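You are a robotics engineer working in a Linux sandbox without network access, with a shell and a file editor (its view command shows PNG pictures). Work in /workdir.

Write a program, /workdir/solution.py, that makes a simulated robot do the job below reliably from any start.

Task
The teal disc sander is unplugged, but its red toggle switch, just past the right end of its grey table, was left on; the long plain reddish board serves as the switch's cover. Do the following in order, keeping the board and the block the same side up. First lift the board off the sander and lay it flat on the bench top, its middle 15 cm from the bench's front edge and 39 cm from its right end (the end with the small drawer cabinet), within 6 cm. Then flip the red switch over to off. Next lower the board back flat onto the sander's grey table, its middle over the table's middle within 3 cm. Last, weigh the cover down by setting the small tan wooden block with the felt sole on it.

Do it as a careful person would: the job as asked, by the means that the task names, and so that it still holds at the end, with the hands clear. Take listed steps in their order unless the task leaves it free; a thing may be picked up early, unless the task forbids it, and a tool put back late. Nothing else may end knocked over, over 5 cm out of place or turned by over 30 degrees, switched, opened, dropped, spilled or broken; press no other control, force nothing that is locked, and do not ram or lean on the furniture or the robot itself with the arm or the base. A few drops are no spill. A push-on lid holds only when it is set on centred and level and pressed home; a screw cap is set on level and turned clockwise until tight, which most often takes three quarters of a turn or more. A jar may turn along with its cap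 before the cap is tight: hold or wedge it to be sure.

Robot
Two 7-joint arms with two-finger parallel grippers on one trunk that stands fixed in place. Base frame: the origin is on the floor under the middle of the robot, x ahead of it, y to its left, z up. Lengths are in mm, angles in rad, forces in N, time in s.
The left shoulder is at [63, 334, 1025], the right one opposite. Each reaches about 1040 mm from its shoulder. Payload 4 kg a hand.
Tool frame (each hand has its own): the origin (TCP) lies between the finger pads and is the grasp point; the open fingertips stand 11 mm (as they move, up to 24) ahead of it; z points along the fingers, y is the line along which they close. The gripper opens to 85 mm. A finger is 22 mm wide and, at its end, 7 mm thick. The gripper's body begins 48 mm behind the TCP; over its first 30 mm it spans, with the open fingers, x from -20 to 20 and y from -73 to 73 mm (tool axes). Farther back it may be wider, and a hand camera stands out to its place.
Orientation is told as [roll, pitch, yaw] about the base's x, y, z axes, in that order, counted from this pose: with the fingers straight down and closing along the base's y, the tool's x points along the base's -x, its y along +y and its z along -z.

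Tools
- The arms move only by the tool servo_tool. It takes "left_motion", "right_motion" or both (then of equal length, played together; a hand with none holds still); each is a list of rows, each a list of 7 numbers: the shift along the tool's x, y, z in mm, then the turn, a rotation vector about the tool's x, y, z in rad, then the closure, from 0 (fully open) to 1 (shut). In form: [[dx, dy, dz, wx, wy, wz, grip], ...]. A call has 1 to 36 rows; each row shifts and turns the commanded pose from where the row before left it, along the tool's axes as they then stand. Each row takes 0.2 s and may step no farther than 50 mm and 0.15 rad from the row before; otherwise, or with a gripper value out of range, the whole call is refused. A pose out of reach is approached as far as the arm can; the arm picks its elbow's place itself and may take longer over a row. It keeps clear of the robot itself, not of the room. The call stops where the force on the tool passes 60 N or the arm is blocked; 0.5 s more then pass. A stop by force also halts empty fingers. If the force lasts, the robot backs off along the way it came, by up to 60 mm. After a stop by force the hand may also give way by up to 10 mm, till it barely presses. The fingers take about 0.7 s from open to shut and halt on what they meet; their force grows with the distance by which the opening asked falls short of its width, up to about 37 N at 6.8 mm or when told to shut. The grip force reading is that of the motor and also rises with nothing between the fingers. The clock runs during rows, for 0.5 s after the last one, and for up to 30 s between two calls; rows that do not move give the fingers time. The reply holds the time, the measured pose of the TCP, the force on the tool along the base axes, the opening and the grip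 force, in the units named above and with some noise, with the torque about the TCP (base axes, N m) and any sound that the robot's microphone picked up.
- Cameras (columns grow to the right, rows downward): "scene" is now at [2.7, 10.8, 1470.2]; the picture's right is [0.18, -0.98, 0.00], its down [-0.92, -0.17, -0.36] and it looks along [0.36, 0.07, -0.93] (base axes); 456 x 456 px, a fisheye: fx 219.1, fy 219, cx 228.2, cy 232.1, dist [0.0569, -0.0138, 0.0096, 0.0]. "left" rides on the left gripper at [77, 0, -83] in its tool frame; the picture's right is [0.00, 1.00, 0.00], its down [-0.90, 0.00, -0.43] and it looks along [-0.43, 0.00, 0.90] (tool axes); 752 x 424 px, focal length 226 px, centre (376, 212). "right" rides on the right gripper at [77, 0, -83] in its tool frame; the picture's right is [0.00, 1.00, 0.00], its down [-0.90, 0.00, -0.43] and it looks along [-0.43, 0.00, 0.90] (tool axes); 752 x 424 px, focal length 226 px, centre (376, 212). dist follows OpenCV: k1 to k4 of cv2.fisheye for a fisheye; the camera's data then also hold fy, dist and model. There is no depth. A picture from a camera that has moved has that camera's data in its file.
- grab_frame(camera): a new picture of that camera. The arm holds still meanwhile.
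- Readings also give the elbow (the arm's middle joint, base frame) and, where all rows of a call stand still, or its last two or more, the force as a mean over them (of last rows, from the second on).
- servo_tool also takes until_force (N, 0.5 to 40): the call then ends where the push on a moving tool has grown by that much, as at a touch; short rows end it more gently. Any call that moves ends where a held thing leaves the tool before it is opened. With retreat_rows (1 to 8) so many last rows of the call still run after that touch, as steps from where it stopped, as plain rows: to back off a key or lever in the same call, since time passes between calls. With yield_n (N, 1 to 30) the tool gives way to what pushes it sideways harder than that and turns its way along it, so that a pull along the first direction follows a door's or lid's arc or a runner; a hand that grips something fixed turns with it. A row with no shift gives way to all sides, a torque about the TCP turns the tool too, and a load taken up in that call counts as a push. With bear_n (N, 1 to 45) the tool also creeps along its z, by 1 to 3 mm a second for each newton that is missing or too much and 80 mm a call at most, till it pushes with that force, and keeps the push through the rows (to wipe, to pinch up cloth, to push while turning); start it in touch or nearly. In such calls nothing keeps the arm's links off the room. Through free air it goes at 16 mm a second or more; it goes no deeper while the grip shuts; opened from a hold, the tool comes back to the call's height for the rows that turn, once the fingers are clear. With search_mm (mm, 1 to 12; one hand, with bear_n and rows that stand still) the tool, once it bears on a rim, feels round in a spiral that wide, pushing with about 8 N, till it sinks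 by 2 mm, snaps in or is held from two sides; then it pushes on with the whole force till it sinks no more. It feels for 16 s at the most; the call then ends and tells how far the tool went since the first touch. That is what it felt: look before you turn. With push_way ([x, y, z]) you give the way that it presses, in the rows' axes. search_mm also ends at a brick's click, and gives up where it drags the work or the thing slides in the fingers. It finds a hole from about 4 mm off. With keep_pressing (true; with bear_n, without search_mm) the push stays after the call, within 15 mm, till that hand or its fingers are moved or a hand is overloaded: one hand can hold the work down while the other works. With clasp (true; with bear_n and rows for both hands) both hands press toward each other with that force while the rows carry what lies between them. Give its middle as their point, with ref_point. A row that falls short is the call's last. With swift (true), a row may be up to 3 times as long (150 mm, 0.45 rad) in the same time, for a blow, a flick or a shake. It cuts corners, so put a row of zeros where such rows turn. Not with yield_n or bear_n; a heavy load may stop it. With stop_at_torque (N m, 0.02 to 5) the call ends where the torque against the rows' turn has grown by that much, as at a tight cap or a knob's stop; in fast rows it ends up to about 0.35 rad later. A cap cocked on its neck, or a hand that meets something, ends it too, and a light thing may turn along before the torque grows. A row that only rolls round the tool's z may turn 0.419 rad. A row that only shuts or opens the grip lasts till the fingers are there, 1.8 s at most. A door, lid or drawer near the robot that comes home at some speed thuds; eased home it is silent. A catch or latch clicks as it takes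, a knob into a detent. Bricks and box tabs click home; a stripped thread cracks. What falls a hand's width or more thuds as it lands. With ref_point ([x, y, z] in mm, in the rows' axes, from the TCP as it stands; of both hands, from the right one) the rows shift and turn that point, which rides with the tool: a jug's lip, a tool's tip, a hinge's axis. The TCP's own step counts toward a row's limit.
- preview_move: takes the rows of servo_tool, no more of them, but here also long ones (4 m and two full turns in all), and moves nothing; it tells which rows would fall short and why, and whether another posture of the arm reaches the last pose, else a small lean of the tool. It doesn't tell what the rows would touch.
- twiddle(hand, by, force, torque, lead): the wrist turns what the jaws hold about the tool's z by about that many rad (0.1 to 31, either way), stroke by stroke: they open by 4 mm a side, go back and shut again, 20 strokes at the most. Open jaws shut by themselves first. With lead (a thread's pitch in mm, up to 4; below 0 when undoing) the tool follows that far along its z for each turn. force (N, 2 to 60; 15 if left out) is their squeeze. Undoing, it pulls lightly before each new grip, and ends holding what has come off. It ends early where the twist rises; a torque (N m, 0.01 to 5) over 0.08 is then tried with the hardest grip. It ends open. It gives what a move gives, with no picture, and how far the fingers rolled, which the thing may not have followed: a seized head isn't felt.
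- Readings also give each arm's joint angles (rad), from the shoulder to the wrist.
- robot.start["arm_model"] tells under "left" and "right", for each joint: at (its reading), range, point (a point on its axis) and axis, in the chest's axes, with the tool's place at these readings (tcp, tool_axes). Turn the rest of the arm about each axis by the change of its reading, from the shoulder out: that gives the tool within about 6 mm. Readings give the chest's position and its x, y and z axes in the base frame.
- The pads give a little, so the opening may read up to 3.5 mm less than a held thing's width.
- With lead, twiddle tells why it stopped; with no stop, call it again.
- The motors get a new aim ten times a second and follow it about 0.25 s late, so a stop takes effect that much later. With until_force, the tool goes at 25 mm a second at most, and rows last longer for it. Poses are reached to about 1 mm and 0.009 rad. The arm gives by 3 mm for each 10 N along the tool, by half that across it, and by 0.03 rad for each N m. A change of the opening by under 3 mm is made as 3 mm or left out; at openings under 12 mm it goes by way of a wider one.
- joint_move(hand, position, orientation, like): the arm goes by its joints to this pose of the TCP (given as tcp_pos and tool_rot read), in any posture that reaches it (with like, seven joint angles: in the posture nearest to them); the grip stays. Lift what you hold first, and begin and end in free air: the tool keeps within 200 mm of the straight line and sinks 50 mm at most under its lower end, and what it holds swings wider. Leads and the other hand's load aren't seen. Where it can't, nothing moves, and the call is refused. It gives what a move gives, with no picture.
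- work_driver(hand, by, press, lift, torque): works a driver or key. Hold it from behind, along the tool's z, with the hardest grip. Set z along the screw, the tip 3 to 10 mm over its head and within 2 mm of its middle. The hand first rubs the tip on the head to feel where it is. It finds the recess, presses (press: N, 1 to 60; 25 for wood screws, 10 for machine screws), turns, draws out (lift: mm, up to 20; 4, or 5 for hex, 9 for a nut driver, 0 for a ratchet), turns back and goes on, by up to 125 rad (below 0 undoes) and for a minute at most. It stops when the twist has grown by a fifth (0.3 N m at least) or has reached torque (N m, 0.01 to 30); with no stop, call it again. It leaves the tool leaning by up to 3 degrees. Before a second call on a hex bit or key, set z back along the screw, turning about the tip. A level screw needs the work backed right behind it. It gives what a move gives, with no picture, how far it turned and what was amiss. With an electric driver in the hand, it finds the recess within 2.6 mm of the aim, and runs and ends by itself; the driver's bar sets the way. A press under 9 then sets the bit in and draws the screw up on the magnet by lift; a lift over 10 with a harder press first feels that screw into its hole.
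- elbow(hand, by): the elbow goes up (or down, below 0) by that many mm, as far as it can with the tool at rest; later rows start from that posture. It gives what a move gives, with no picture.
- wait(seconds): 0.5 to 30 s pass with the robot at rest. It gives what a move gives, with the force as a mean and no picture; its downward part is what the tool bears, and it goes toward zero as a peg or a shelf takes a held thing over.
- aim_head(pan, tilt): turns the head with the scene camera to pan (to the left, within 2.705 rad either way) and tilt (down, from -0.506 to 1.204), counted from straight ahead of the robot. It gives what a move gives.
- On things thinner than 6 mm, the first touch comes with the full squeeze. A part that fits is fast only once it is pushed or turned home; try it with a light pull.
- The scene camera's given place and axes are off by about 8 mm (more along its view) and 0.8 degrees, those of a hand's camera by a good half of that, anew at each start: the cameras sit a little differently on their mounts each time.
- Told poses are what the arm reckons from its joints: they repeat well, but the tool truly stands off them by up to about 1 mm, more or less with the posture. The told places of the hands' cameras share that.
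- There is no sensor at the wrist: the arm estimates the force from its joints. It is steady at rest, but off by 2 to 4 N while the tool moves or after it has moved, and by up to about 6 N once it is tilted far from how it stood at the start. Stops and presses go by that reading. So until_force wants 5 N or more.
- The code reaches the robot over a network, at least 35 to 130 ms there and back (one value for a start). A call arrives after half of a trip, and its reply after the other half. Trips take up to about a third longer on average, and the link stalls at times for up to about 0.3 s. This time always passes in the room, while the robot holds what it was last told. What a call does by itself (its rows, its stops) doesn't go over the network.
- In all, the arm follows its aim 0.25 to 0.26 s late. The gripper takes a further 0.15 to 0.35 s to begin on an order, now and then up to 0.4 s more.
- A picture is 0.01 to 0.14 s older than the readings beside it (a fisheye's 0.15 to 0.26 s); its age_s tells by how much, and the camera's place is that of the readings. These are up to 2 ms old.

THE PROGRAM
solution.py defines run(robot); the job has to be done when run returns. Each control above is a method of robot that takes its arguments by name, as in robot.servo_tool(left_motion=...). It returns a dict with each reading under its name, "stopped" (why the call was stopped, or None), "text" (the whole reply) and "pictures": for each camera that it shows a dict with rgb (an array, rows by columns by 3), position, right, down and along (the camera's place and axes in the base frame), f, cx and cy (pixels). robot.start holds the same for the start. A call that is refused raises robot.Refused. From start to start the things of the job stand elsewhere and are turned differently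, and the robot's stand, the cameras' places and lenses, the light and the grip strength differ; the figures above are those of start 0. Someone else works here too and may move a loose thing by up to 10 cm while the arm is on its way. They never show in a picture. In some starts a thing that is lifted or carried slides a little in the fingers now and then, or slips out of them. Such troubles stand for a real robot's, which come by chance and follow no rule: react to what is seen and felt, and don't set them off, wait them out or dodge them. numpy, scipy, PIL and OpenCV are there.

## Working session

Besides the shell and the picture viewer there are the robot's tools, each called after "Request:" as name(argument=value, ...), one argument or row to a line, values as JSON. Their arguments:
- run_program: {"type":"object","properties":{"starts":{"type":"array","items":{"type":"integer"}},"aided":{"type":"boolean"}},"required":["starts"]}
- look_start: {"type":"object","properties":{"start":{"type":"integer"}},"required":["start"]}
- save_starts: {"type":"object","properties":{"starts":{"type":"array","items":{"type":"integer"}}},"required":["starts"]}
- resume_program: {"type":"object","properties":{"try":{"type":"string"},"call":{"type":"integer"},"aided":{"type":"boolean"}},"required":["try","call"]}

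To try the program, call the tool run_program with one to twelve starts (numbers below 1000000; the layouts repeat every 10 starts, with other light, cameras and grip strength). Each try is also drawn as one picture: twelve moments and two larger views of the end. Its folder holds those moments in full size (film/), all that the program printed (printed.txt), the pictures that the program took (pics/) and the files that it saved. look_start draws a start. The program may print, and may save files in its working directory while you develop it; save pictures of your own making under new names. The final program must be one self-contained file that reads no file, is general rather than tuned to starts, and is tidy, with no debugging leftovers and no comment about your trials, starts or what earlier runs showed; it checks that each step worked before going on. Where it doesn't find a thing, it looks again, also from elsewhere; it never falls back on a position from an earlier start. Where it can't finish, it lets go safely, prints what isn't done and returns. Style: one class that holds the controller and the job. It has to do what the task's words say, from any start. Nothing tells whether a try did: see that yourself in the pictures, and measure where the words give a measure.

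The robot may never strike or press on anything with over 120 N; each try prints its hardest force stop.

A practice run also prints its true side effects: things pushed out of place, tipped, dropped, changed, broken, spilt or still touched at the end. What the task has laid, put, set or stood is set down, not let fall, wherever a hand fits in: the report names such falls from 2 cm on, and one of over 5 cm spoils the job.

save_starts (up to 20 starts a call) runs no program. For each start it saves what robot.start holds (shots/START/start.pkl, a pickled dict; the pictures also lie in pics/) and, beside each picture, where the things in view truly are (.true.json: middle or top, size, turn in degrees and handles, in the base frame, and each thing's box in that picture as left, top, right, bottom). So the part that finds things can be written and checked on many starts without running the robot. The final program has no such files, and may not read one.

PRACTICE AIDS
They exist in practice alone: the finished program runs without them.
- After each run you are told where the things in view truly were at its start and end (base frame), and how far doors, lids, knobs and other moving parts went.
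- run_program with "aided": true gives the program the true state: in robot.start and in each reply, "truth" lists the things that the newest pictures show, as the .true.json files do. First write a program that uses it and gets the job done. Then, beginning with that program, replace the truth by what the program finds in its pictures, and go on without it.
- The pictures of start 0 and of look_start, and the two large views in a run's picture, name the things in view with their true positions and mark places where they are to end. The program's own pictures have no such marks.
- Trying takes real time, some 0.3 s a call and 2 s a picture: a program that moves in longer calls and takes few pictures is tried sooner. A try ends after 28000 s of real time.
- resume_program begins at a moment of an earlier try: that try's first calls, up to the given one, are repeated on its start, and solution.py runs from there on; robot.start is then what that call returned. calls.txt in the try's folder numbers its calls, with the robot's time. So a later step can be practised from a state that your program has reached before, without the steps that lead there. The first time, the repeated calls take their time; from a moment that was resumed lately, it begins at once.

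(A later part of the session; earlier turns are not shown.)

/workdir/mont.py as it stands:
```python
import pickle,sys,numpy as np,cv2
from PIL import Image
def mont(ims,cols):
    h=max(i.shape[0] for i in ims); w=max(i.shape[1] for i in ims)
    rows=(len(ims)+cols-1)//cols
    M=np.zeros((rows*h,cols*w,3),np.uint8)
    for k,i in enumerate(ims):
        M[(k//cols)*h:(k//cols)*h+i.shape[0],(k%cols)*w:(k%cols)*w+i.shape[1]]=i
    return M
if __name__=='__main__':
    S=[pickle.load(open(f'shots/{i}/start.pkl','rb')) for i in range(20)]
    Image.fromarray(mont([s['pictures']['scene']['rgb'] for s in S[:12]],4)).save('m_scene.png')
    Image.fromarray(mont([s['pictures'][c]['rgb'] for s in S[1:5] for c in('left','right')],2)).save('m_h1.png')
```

View /workdir/m_scene.png

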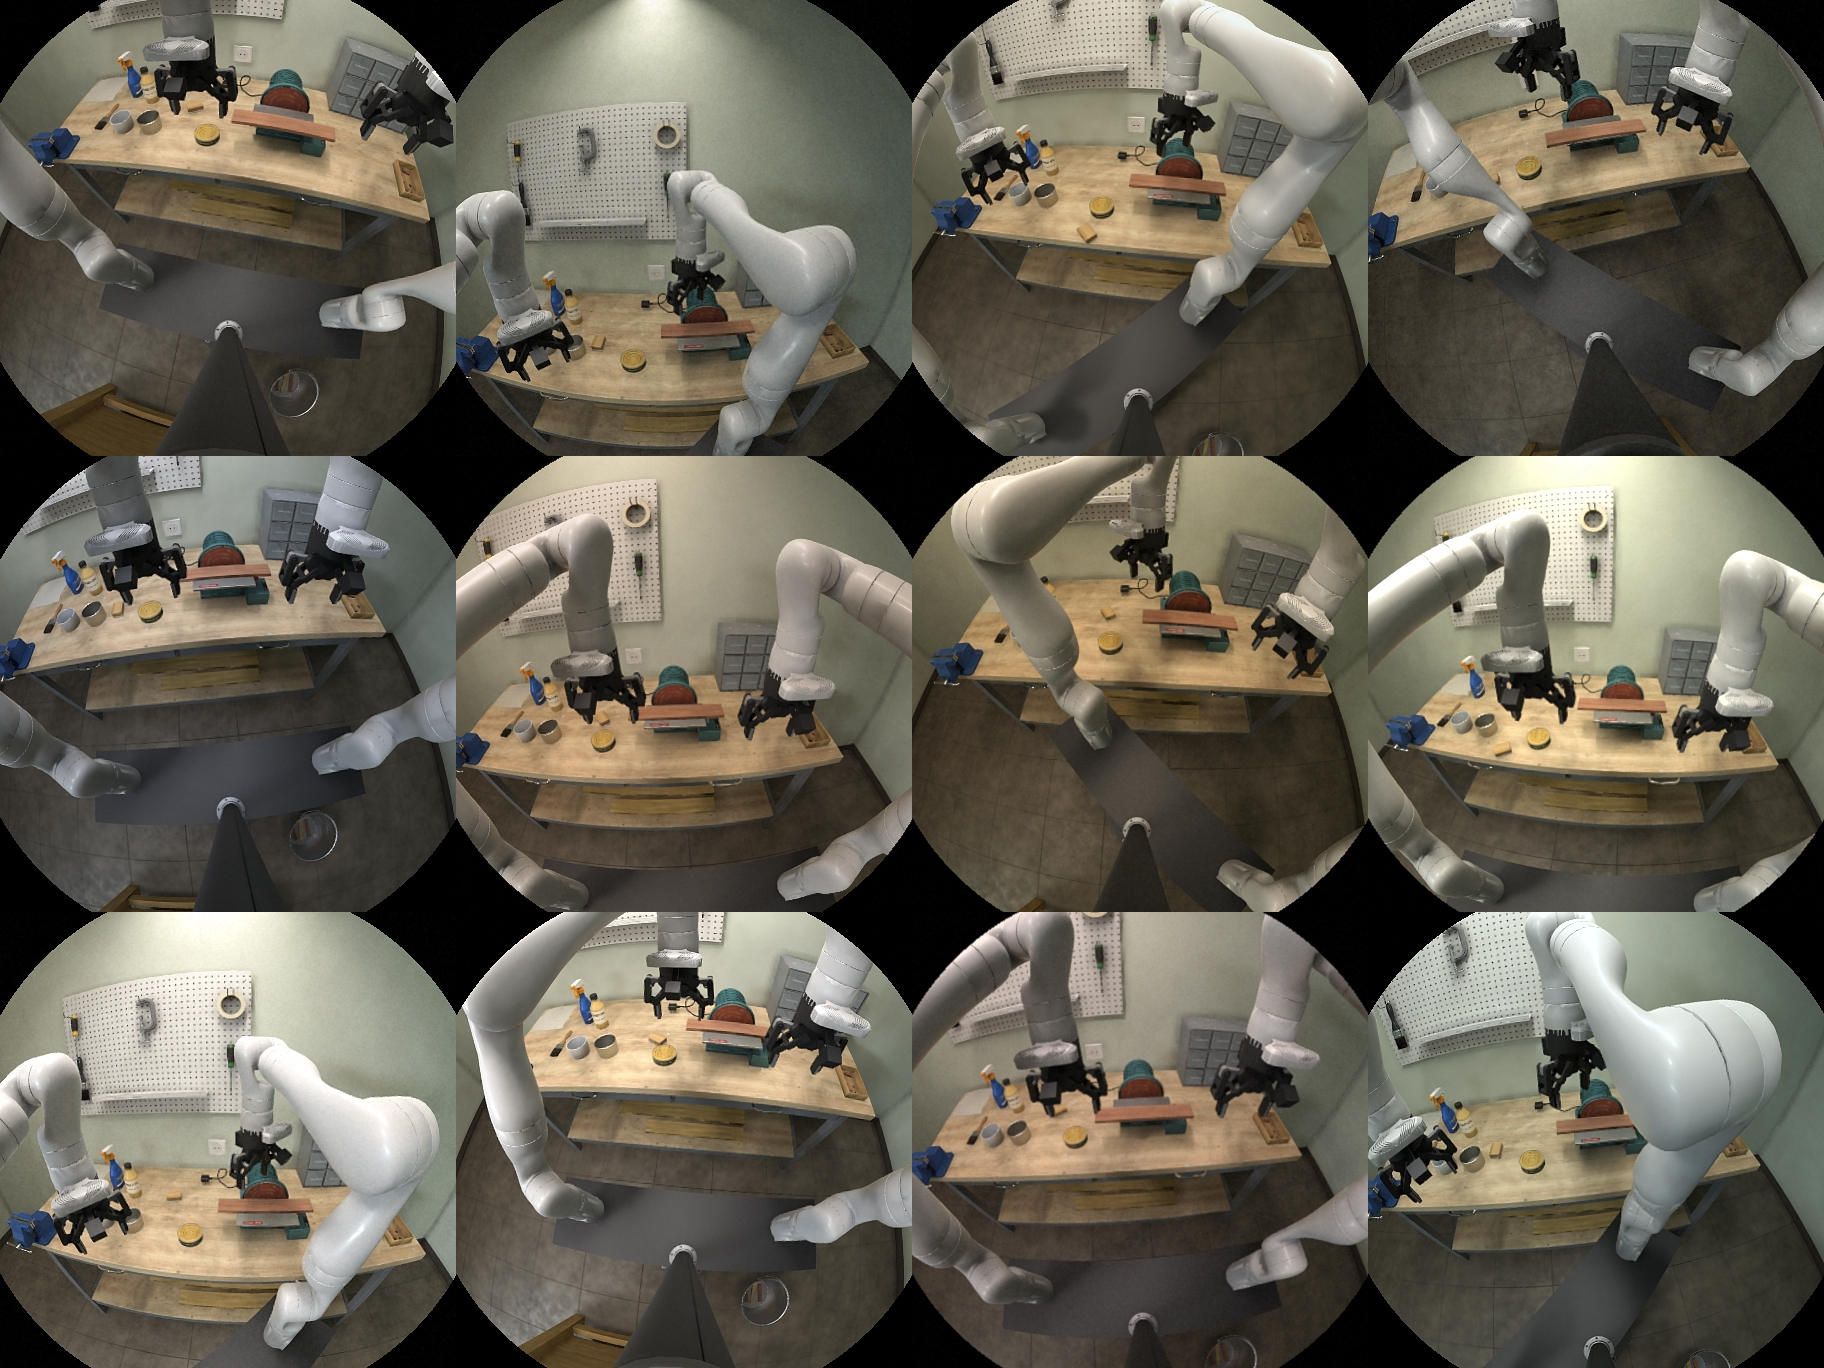

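View /workdir/m_h1.png

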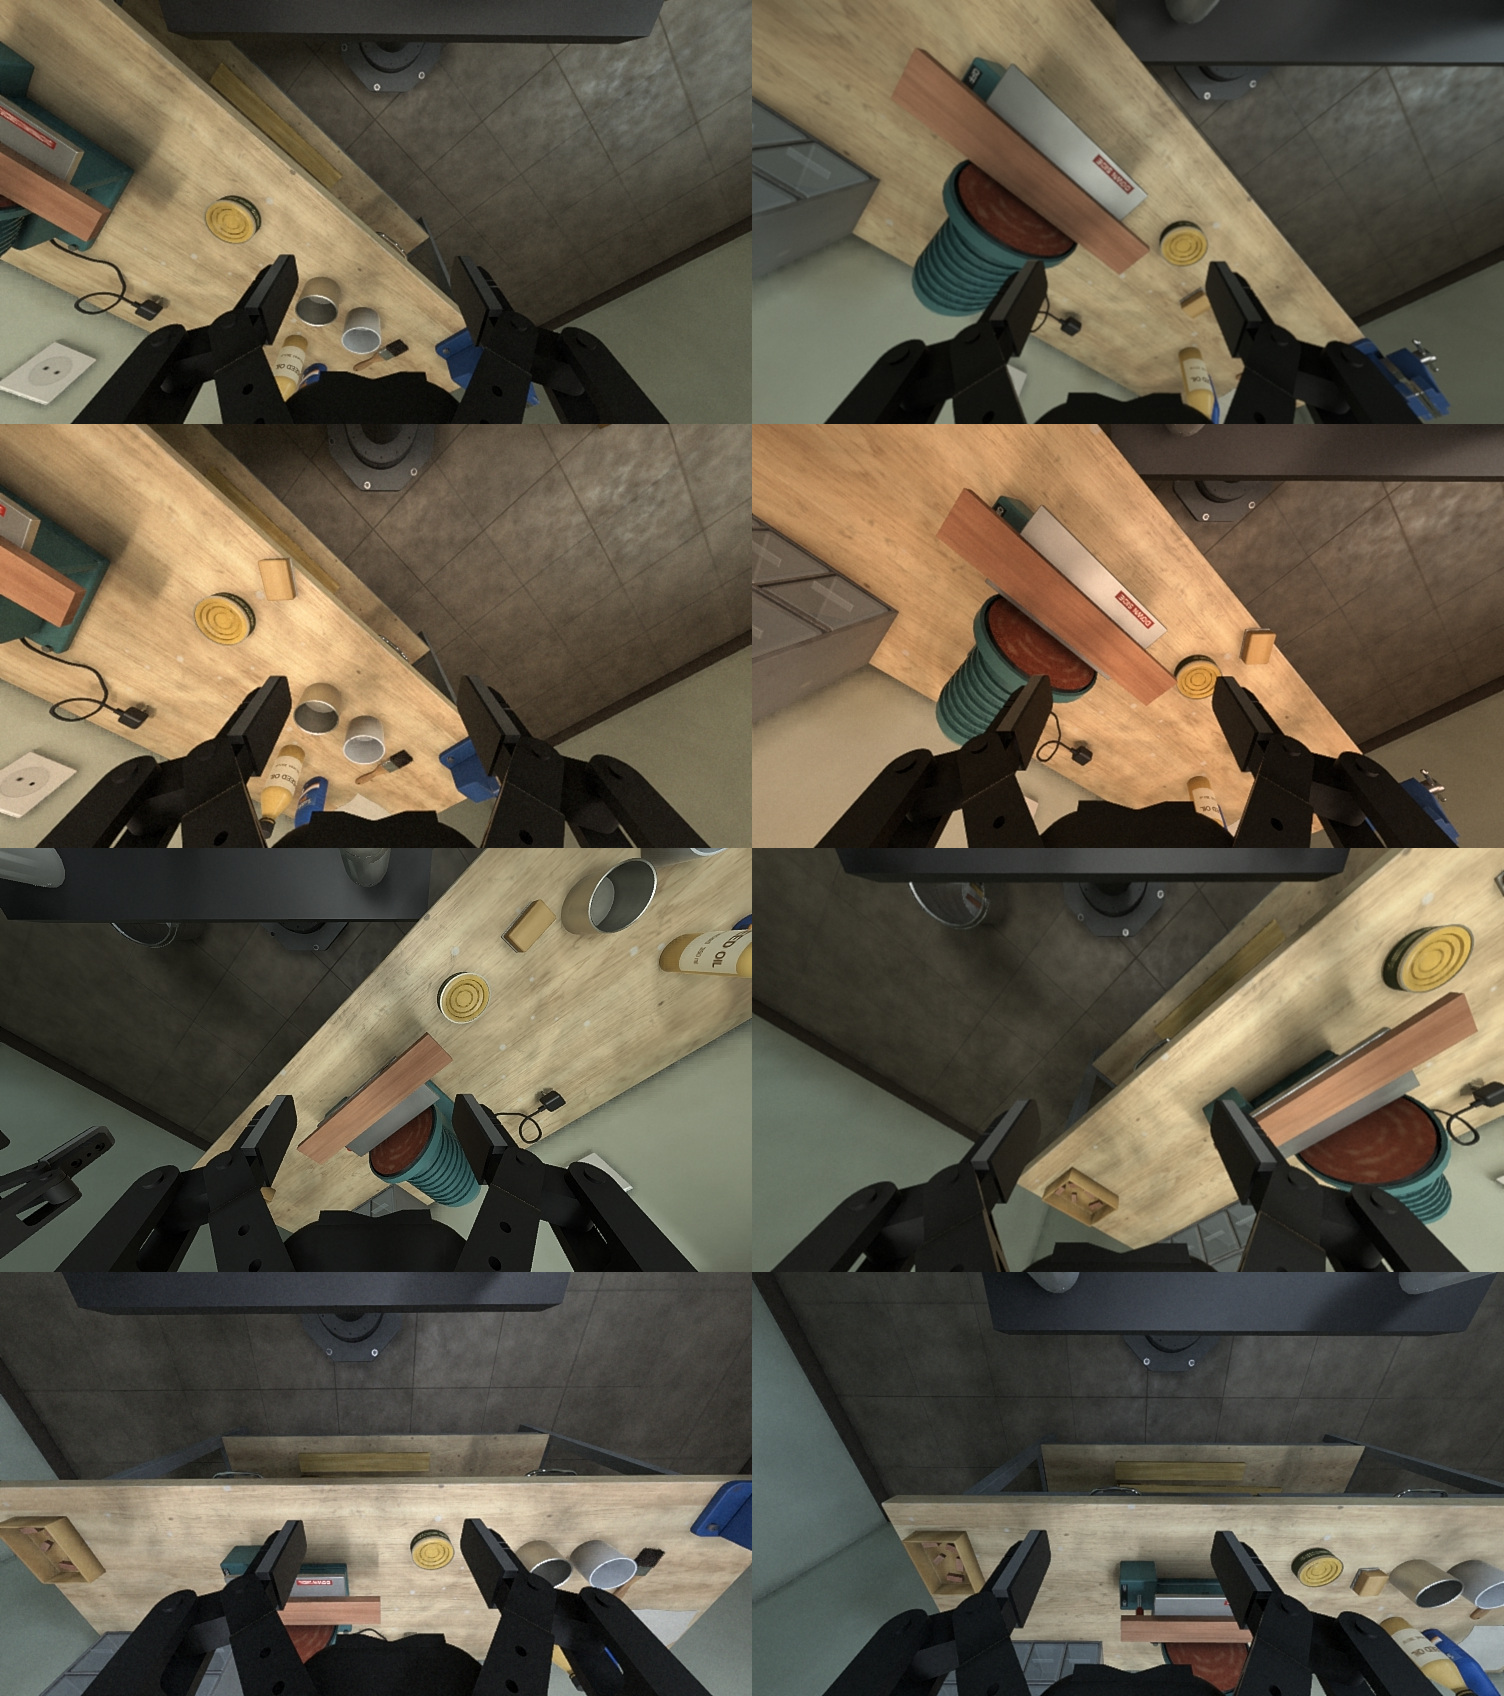

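```bash
cd /workdir; cat > lib0.py <<'E'
import numpy as np, cv2, pickle
from scipy.spatial.transform import Rotation as Rot
R0=np.diag([-1.,1.,-1.])
def rz(a): return Rot.from_rotvec([0,0,a]).as_matrix()
def tool(yaw,lean=0.0):
    return rz(yaw)@Rot.from_rotvec([0,-lean,0]).as_matrix()@R0
class X:
    def __init__(s,robot):
        s.r=robot; s.st=robot.start; s.grip={'left':0.,'right':0.}; s.n=0; s.log=[]
    def pose(s,h):
        return np.array(s.st[h+'_tcp_pos']), Rot.from_euler('xyz',s.st[h+'_tool_rot']).as_matrix()@R0
    def rows(s,h,p,R,step=40,turn=.12,grip=None):
        p0,Ra=s.pose(h); p=np.array(p,float)
        w=Rot.from_matrix(Ra.T@R).as_rotvec()
        n=max(1,int(np.ceil(max(np.linalg.norm(p-p0)/step,np.linalg.norm(w)/turn))))
        g=s.grip[h] if grip is None else grip
        out=[];Rc=Ra
        for i in range(n):
            out.append([*map(float,Rc.T@(p-p0)/n),*map(float,w/n),g]); Rc=Rc@Rot.from_rotvec(w/n).as_matrix()
        return out
    def go(s,h,p,R,step=40,turn=.12,**k):
        rows=s.rows(h,p,R,step,turn)
        for i in range(0,len(rows),36):
            s.st=s.r.servo_tool(**{h+'_motion':rows[i:i+36]},**k)
            if s.st['stopped']: break
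        q,Q=s.pose(h)
        print(h,'go',np.round(p,1),'err',np.round(q-p,1),np.round(Rot.from_matrix(Q@R.T).as_rotvec(),3),'F',s.st[h+'_wrist_force'],'M',s.st[h+'_moment'],'w',s.st[h+'_grip_width'],'j',s.st[h+'_joint angles'],s.st['stopped'],list(s.st.get('pictures',{})))
        return s.st
    def setgrip(s,h,g):
        s.grip[h]=g
        s.st=s.r.servo_tool(**{h+'_motion':[[0,0,0,0,0,0,g]]*2})
        print(h,'grip',g,s.st[h+'_grip_width'],s.st[h+'_grip_force'],s.st[h+'_wrist_force'])
    def shot(s,c,tag):
        r=s.r.grab_frame(camera=c); p=r['pictures'][c]
        pickle.dump((p,r.get('truth')),open(f'shot_{tag}.pkl','wb'))
        cv2.imwrite(f'shot_{tag}.png',p['rgb'][:,:,::-1])
        return p
E
cat > body.py <<'E'
def run(robot):
    x=X(robot)
    T=np.array([640.,-50,1010])
    r=robot.aim_head(pan=0.0,tilt=0.7); print(r['text']); print(r.keys())
    x.go('left',[330,350,1200],tool(0.4))
    print(x.st['text']); print(x.st.keys())
    x.go('right',[480,-230,1200],tool(0.6))
    x.shot('right','a')
    x.go('right',[600,-200,1160],tool(np.pi/2))
    x.shot('right','b')
    x.go('right',[640,-230,1090],tool(np.pi/2))
    x.shot('right','c')
    x.go('right',[600,-300,1000],tool(np.pi/2,0.6))
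    x.shot('right','d')
    x.go('right',[560,-260,1100],tool(0.6,0.2))
    x.go('right',[560,-200,1020],tool(0.5,0.5))
    x.shot('right','e')
    print(robot.preview_move(right_motion=[[0,0,0,0,0,2.0,0],[0,0,0,0,0,2.0,0],[-500,0,0,0,0,0,0]]))
    x.go('right',[560,-330,1100],tool(0.6,0))
    for g in (0,0.3,0.5,1.0):
        x.setgrip('right',g)
        x.go('right',[560,-330,915],tool(0.6,0))
        x.go('right',[560,-330,880],tool(0.6,0),step=2,until_force=6)
        x.shot('right',f'g{g}')
        x.go('right',[560,-330,915],tool(0.6,0))
    print(x.st['text'])
    x.go('left',[650,368,1080],tool(0.5,0))
    x.shot('left','f')
    x.go('left',[678,368,960],tool(0.5,0))
    x.shot('left','h')
    x.shot('scene','s')
E
cat lib0.py body.py > solution.py
```

```text
(no output)
```

Request:
run_program(
  starts=[4],
  aided=true,
)

```text
start 4: the program ran to its end; ended at 46 s after 40 calls; force stops 0; side effects: none; picture: runs/003_start4/film.png
truly, at the start (base frame, mm): plain mahogany board middle [660.0, -49.0, 1016.0], turned 0.0 degrees; side bench top top [788.0, 30.0, 880.0], turned -90.0 degrees; sander switch middle [682.0, -172.0, 966.0], turned to 24.0 degrees (shut -24.0, open 24.0); sander table top [640.0, -50.0, 1010.0], turned 0.0 degrees; felt polishing block middle [678.0, 368.0, 894.0], turned -175.0 degrees; wax tin middle [630.0, 225.0, 895.0], turned -90.0 degrees; sanding disc middle [704.0, -50.0, 1015.0], turned to 0.0 degrees (shut 0.0, open 360.0)
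truly, at the end (base frame, mm): plain mahogany board middle [660.0, -49.0, 1016.0], turned 0.0 degrees; sander table top [640.0, -50.0, 1010.0], turned 0.0 degrees; felt polishing block middle [678.0, 368.0, 894.0], turned -175.0 degrees; oil pot middle [660.0, 465.0, 910.0], turned 0.0 degrees; wax tin middle [630.0, 225.0, 895.0], turned -90.0 degrees; right side bench drawer middle [664.0, -229.0, 758.0], slid to 0.0 (shut 0.0, open 385.0); oil bottle middle [850.0, 520.0, 964.0], turned -90.0 degrees; mixing cup middle [660.0, 595.0, 910.0], turned 0.0 degrees; left side bench drawer middle [664.0, 529.0, 758.0], slid to 0.0 (shut 0.0, open 385.0); offcut tray middle [625.0, -600.0, 897.0], turned 0.0 degrees; wood offcut middle [675.0, -604.0, 889.0], turned -104.0 degrees; sanding disc middle [704.0, -50.0, 1015.0], turned to 0.0 degrees (shut 0.0, open 360.0); disc sander plug middle [961.0, 200.0, 901.0], turned 0.0 degrees; water sprayer middle [900.0, 645.0, 992.0], turned 0.0 degrees; paint brush middle [730.0, 725.0, 887.0], turned 175.0 degrees; disc sander cord middle [955.0, 88.0, 911.0]
truly, parts that move: sander switch turns from -24 (shut) to 24 (open) degrees: 24 at the start, 24 to 24 on the way, 24 at the end; sanding disc turns from 0 (shut) to 360 (open) degrees: 0 at the start, 0 to 0 on the way, 0 at the end; right side bench drawer slides from 0 (shut) to 385 (open) mm: 0 at the start, 0 to 0 on the way, 0 at the end; water sprayer trigger turns from 0 (shut) to 20 (open) degrees: -0 at the start, -0 to -0 on the way, -0 at the end; left side bench drawer slides from 0 (shut) to 385 (open) mm: 0 at the start, 0 to 0 on the way, 0 at the end
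 [0.19, -0.27, -0.01] w 42.5 j [-0.641, 1.171, -1.62, 1.492, 1.18, 1.651, 2.861] None []
right go [ 560 -330  880] err [ 0.1  0.7 21.9] [-0.005 -0.001 -0.006] F [-2.1, 0.7, 2.2] M [0.06, -0.19, 0.01] w 42.5 j [-0.642, 1.187, -1.604, 1.51, 1.192, 1.628, 2.852] stopped in row 9 (right hand): the force on the tool changed by as much as was asked; the commanded pose now lies on the row's line, as far along as the tool got []
right go [ 560 -330  915] err [-0.6 -0.9  0.1] [ 0.003 -0.001  0.002] F [-1.7, 1.7, 0.4] M [-0.12, -0.2, -0.03] w 41.9 j [-0.649, 1.169, -1.62, 1.492, 1.173, 1.642, 2.876] None []
right grip 1.0 0.0 35.5 [-1.6, 1.3, 0.5]
right go [ 560 -330  915] err [ 0.7 -0.6 -0.7] [ 0.003 -0.001  0.002] F [-2.1, 0.5, 0.1] M [0.08, -0.34, 0.01] w 0.0 j [-0.648, 1.171, -1.618, 1.489, 1.173, 1.642, 2.878] None []
right go [ 560 -330  880] err [ 0.2 -0.2 23.5] [ 0.003 -0.001  0.002] F [-1.4, 2.1, 2.2] M [-0.25, -0.09, -0.03] w 0.0 j [-0.649, 1.182, -1.604, 1.506, 1.183, 1.623, 2.869] stopped in row 9 (right hand): the force on the tool changed by as much as was asked; the commanded pose now lies on the row's line, as far along as the tool got []
right go [ 560 -330  915] err [-0.1  0.4 -0.2] [-0.006 -0.     0.002] F [-0.5, 0.9, 0.8] M [-0.11, -0.05, -0.15] w 0.0 j [-0.641, 1.162, -1.607, 1.491, 1.168, 1.641, 2.873] None []
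clock: 40.1
left_tcp_pos: [330.4, 349.4, 1199.6]
left_tool_rot: [0.0, 0.0, 0.4]
left_wrist_force: [-2.6, -1.7, 0.6]
left_moment: [0.19, -0.38, -0.05]
left_grip_width: 85.2
left_grip_force: 0.0
left_joint angles: [0.162, -0.094, 0.206, 1.456, 0.021, 1.778, 2.789]
left_elbow: [23.1, 341.9, 1443.9]
right_tcp_pos: [559.9, -329.6, 914.8]
right_tool_rot: [-0.005, 0.003, 0.602]
right_wrist_force: [-0.5, 0.9, 0.8]
right_moment: [-0.11, -0.05, -0.15]
right_grip_width: 0.0
right_grip_force: 35.5
right_joint angles: [-0.641, 1.162, -1.607, 1.491, 1.168, 1.641, 2.873]
right_elbow: [360.0, -569.1, 1198.1]
right joints allow a turn about the tool's z of: [6.283, -0.175]
chest position: [-0.1, -0.2, 1024.8]
chest axes: [[1.0, 0.0, 0.0], [0.0, 1.0, 0.0001], [0.0, -0.0001, 1.0]]
head pan, tilt: [0.002, 0.698]
left go [ 650  368 1080] err [-0.8 -0.1  0.9] [ 0.001 -0.004 -0.001] F [-0.7, -2.2, -1.3] M [0.35, 0.01, -0.04] w 85.2 j [0.019, 0.724, 0.255, 0.691, -0.171, 1.735, 2.787] None []
left go [678 368 960] err [ 0.2  1.1 -0.8] [-0.     0.004 -0.001] F [0.5, -1.0, 0.4] M [0.19, 0.0, 0.07] w 85.2 j [0.033, 0.827, 0.253, 0.887, -0.187, 1.45, 2.805] None []
```

```bash
cd /workdir; ls runs/003_start4 runs/003_start4/*/ | head -80; cut -c1-330 runs/003_start4/printed.txt | head -75
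```

```text
runs/003_start4:
calls.txt
film
film.png
pics
printed.txt
shot_a.pkl
shot_a.png
shot_b.pkl
shot_b.png
shot_c.pkl
shot_c.png
shot_d.pkl
shot_d.png
shot_e.pkl
shot_e.png
shot_f.pkl
shot_f.png
shot_g0.3.pkl
shot_g0.3.png
shot_g0.5.pkl
shot_g0.5.png
shot_g0.pkl
shot_g0.png
shot_g1.0.pkl
shot_g1.0.png
shot_h.pkl
shot_h.png
shot_s.pkl
shot_s.png
solution.py

runs/003_start4/film/:
00_0s.png
01_7s.png
02_13s.png
03_13s.png
04_22s.png
05_28s.png
06_33s.png
07_39s.png
08_46s.png
09_46s.png
10_46s.png
11_46s.png

runs/003_start4/pics/:
000_left.json
000_left.png
000_right.json
000_right.png
000_scene.json
000_scene.png
005_right.json
005_right.png
007_right.json
007_right.png
009_right.json
009_right.png
011_right.json
011_right.png
015_right.json
015_right.png
022_right.json
022_right.png
028_right.json
028_right.png
034_right.json
034_right.png
040_right.json
040_right.png
043_left.json
043_left.png
046_left.json
046_left.png
047_scene.json
047_scene.png
clock: 1.4
left_tcp_pos: [360.4, 108.5, 1191.7]
left_tool_rot: [0.0, 0.0, 0.0]
left_wrist_force: [-0.1, -0.1, -0.3]
left_moment: [0.01, -0.02, 0.0]
left_grip_width: 85.2
left_grip_force: 0.1
left_joint angles: [0.534, 0.159, -0.126, 1.22, 0.021, 1.765, 2.489]
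left_elbow: [119.0, 300.9, 1440.1]
right_tcp_pos: [321.5, -195.5, 1191.3]
right_tool_rot: [0.0, 0.002, 0.0]
right_wrist_force: [-0.2, 0.0, -0.1]
right_moment: [0.0, -0.03, 0.0]
right_grip_width: 85.2
right_grip_force: 0.0
right_joint angles: [0.469, -0.035, -0.002, 1.429, 0.0, 1.749, 2.67]
right_elbow: [48.9, -342.0, 1444.9]
chest position: [-0.1, -0.1, 1024.8]
chest axes: [[1.0, 0.0, 0.0], [0.0, 1.0, 0.0], [0.0, 0.0, 1.0]]
head pan, tilt: [0.002, 0.698]
dict_keys(['stopped', 'text', 'clock', 'left_tcp_pos', 'left_tool_rot', 'left_wrist_force', 'left_moment', 'left_grip_width', 'left_grip_force', 'left_joint angles', 'left_elbow', 'right_tcp_pos', 'right_tool_rot', 'right_wrist_force', 'right_moment', 'right_grip_width', 'right_grip_force', 'right_joint angles', 'right_elbow', '
left go [ 330  350 1200] err [ 0.5 -0.6 -0.5] [0. 0. 0.] F [0.8, -2.4, -0.9] M [0.5, 0.07, 0.02] w 85.2 j [0.162, -0.094, 0.206, 1.454, 0.021, 1.778, 2.789] None []
clock: 4.1
left_tcp_pos: [330.5, 349.4, 1199.5]
left_tool_rot: [0.0, 0.0, 0.4]
left_wrist_force: [0.8, -2.4, -0.9]
left_moment: [0.5, 0.07, 0.02]
left_grip_width: 85.2
left_grip_force: 0.0
left_joint angles: [0.162, -0.094, 0.206, 1.454, 0.021, 1.778, 2.789]
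left_elbow: [23.1, 341.9, 1443.9]
right_tcp_pos: [321.5, -195.5, 1191.3]
right_tool_rot: [0.0, 0.002, 0.0]
right_wrist_force: [1.1, 0.1, 0.8]
right_moment: [-0.1, 0.21, 0.02]
right_grip_width: 85.2
right_grip_force: 0.1
right_joint angles: [0.469, -0.035, -0.002, 1.429, 0.0, 1.749, 2.67]
right_elbow: [48.9, -342.0, 1444.9]
left joints allow a turn about the tool's z of: [0.175, -5.934]
chest position: [-0.1, -0.1, 1024.8]
chest axes: [[1.0, 0.0, 0.0], [0.0, 1.0, 0.0], [0.0, 0.0, 1.0]]
head pan, tilt: [0.002, 0.698]
dict_keys(['stopped', 'text', 'clock', 'left_tcp_pos', 'left_tool_rot', 'left_wrist_force', 'left_moment', 'left_grip_width', 'left_grip_force', 'left_joint angles', 'left_elbow', 'right_tcp_pos', 'right_tool_rot', 'right_wrist_force', 'right_moment', 'right_grip_width', 'right_grip_force', 'right_joint angles', 'right_elbow', "
right go [ 480 -230 1200] err [-0.1 -0.1  0.6] [0.004 0.    0.   ] F [-0.6, 1.5, 1.6] M [-0.16, 0.0, -0.13] w 85.2 j [-0.363, 0.555, -1.332, 0.96, 0.585, 1.963, 3.063] None []
right go [ 600 -200 1160] err [-105.5  -26.4   34.1] [ 0.002 -0.001 -0.852] F [-1.6, 1.2, 0.5] M [0.01, -0.29, -0.09] w 85.2 j [-0.337, 0.689, -1.578, 0.93, 0.801, 2.051, 3.063] None []
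right go [ 640 -230 1090] err [-144.     3.4  101.9] [ 0.006 -0.01  -0.845] F [-2.0, 2.0, 0.6] M [-0.25, -0.19, 0.06] w 85.2 j [-0.344, 0.7, -1.607, 0.946, 0.824, 2.047, 3.056] None []
right go [ 600 -300 1000] err [-80.4  57.5 145. ] [-0.423  0.188 -0.628] F [-0.6, 2.2, 0.7] M [-0.29, -0.03, -0.05] w 85.2 j [-0.457, 0.986, -2.065, 1.145, 1.101, 2.049, 3.058] None []
right go [ 560 -260 1100] err [-0.7 -0.2  0.3] [-0.004 -0.001  0.004] F [-1.0, 1.2, 1.3] M [-0.25, 0.02, -0.07] w 85.2 j [-0.552, 0.991, -1.932, 1.278, 1.133, 1.84, 2.819] None []
right go [ 560 -200 1020] err [0.1 0.6 0.5] [ 0.003  0.003 -0.002] F [-0.3, 1.2, -0.6] M [-0.32, 0.05, -0.21] w 85.2 j [-0.653, 1.093, -1.923, 1.787, 1.361, 1.41, 2.367] None []
{'stopped': None, 'text': 'every row is in reach', 'every row is in reach': '', 'truth': [{'name': 'plain mahogany board', 'centre': [660.0, -49.0, 1016.0], 'size': [60.0, 320.0, 12.0], 'yaw': 0.0, 'tilt': 0, 'foot_top_z': [1010.0, 1022.0]}, {'name': 'side bench top', 'top': [788.0, 30.0, 880.0], 'size': [1448.0, 608.0], 'yaw': 
right go [ 560 -330 1100] err [-0.4 -0.3  0.1] [ 0.002 -0.002 -0.003] F [-0.5, 1.1, 0.1] M [-0.08, 0.0, -0.03] w 85.2 j [-0.545, 0.946, -1.751, 1.072, 1.063, 1.986, 3.044] None []
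right grip 0 85.2 0.1 [-0.6, 0.9, 0.2]
right go [ 560 -330  915] err [-0.7  0.2 -0.5] [ 0.002  0.006 -0.003] F [-0.7, 2.5, 1.7] M [-0.39, -0.03, 0.01] w 85.2 j [-0.642, 1.192, -1.648, 1.487, 1.192, 1.674, 2.861] None []
right go [ 560 -330  880] err [-0.9  0.3 10.7] [ 0.003 -0.001  0.004] F [-1.1, -0.2, 2.5] M [0.08, -0.11, -0.09] w 85.2 j [-0.649, 1.22, -1.618, 1.529, 1.22, 1.627, 2.847] stopped in row 16 (right hand): the force on the tool changed by as much as was asked; the commanded pose now lies on the row's line, as far along as the tool
right go [ 560 -330  915] err [ 0.4 -0.6  0. ] [-0.006  0.     0.004] F [-0.4, 2.1, -0.1] M [-0.26, 0.02, -0.11] w 85.2 j [-0.641, 1.178, -1.63, 1.489, 1.187, 1.662, 2.868] None []
right grip 0.3 59.2 0.0 [-0.4, 2.3, -0.1]
right go [ 560 -330  915] err [0.5 0.3 0.1] [ 0.003 -0.001 -0.004] F [-0.6, 1.7, -0.6] M [-0.21, -0.06, -0.13] w 59.2 j [-0.644, 1.18, -1.634, 1.489, 1.183, 1.656, 2.862] None []
right go [ 560 -330  880] err [-0.1  0.6 18.8] [ 0.003 -0.001 -0.004] F [-0.2, 1.6, 3.0] M [-0.12, 0.03, 0.1] w 59.2 j [-0.648, 1.199, -1.613, 1.515, 1.201, 1.628, 2.85] stopped in row 10 (right hand): the force on the tool changed by as much as was asked; the commanded pose now lies on the row's line, as far along as the tool g
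right go [ 560 -330  915] err [-0.1 -0.9 -0.1] [ 0.003 -0.001  0.004] F [-1.1, -0.1, 0.8] M [0.1, -0.16, -0.05] w 59.2 j [-0.649, 1.175, -1.627, 1.492, 1.178, 1.649, 2.875] None []
right grip 0.5 42.5 0.1 [-0.9, -0.1, 0.9]
right go [ 560 -330  915] err [-0.3  0.6  0. ] [-0.006  0.    -0.005] F [-1.9, -1.2, -0.6] M [0.19, -0.27, -0.01] w 42.5 j [-0.641, 1.171, -1.62, 1.492, 1.18, 1.651, 2.861] None []
right go [ 560 -330  880] err [ 0.1  0.7 21.9] [-0.005 -0.001 -0.006] F [-2.1, 0.7, 2.2] M [0.06, -0.19, 0.01] w 42.5 j [-0.642, 1.187, -1.604, 1.51, 1.192, 1.628, 2.852] stopped in row 9 (right hand): the force on the tool changed by as much as was asked; the commanded pose now lies on the row's line, as far along as the tool g
right go [ 560 -330  915] err [-0.6 -0.9  0.1] [ 0.003 -0.001  0.002] F [-1.7, 1.7, 0.4] M [-0.12, -0.2, -0.03] w 41.9 j [-0.649, 1.169, -1.62, 1.492, 1.173, 1.642, 2.876] None []
right grip 1.0 0.0 35.5 [-1.6, 1.3, 0.5]
right go [ 560 -330  915] err [ 0.7 -0.6 -0.7] [ 0.003 -0.001  0.002] F [-2.1, 0.5, 0.1] M [0.08, -0.34, 0.01] w 0.0 j [-0.648, 1.171, -1.618, 1.489, 1.173, 1.642, 2.878] None []
right go [ 560 -330  880] err [ 0.2 -0.2 23.5] [ 0.003 -0.001  0.002] F [-1.4, 2.1, 2.2] M [-0.25, -0.09, -0.03] w 0.0 j [-0.649, 1.182, -1.604, 1.506, 1.183, 1.623, 2.869] stopped in row 9 (right hand): the force on the tool changed by as much as was asked; the commanded pose now lies on the row's line, as far along as the tool
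right go [ 560 -330  915] err [-0.1  0.4 -0.2] [-0.006 -0.     0.002] F [-0.5, 0.9, 0.8] M [-0.11, -0.05, -0.15] w 0.0 j [-0.641, 1.162, -1.607, 1.491, 1.168, 1.641, 2.873] None []
clock: 40.1
left_tcp_pos: [330.4, 349.4, 1199.6]
left_tool_rot: [0.0, 0.0, 0.4]
left_wrist_force: [-2.6, -1.7, 0.6]
left_moment: [0.19, -0.38, -0.05]
left_grip_width: 85.2
left_grip_force: 0.0
```

```bash
cd /workdir; cat > m.py <<'E'
import sys,numpy as np
from PIL import Image
from mont import mont
out=sys.argv[1]; cols=int(sys.argv[2])
Image.fromarray(mont([np.array(Image.open(f).convert('RGB')) for f in sys.argv[3:]],cols)).save(out)
E
R=runs/003_start4; python3 m.py v.png 2 $R/shot_{a,d,e,f,h,g0.3}.png
```

```text
(no output)
```

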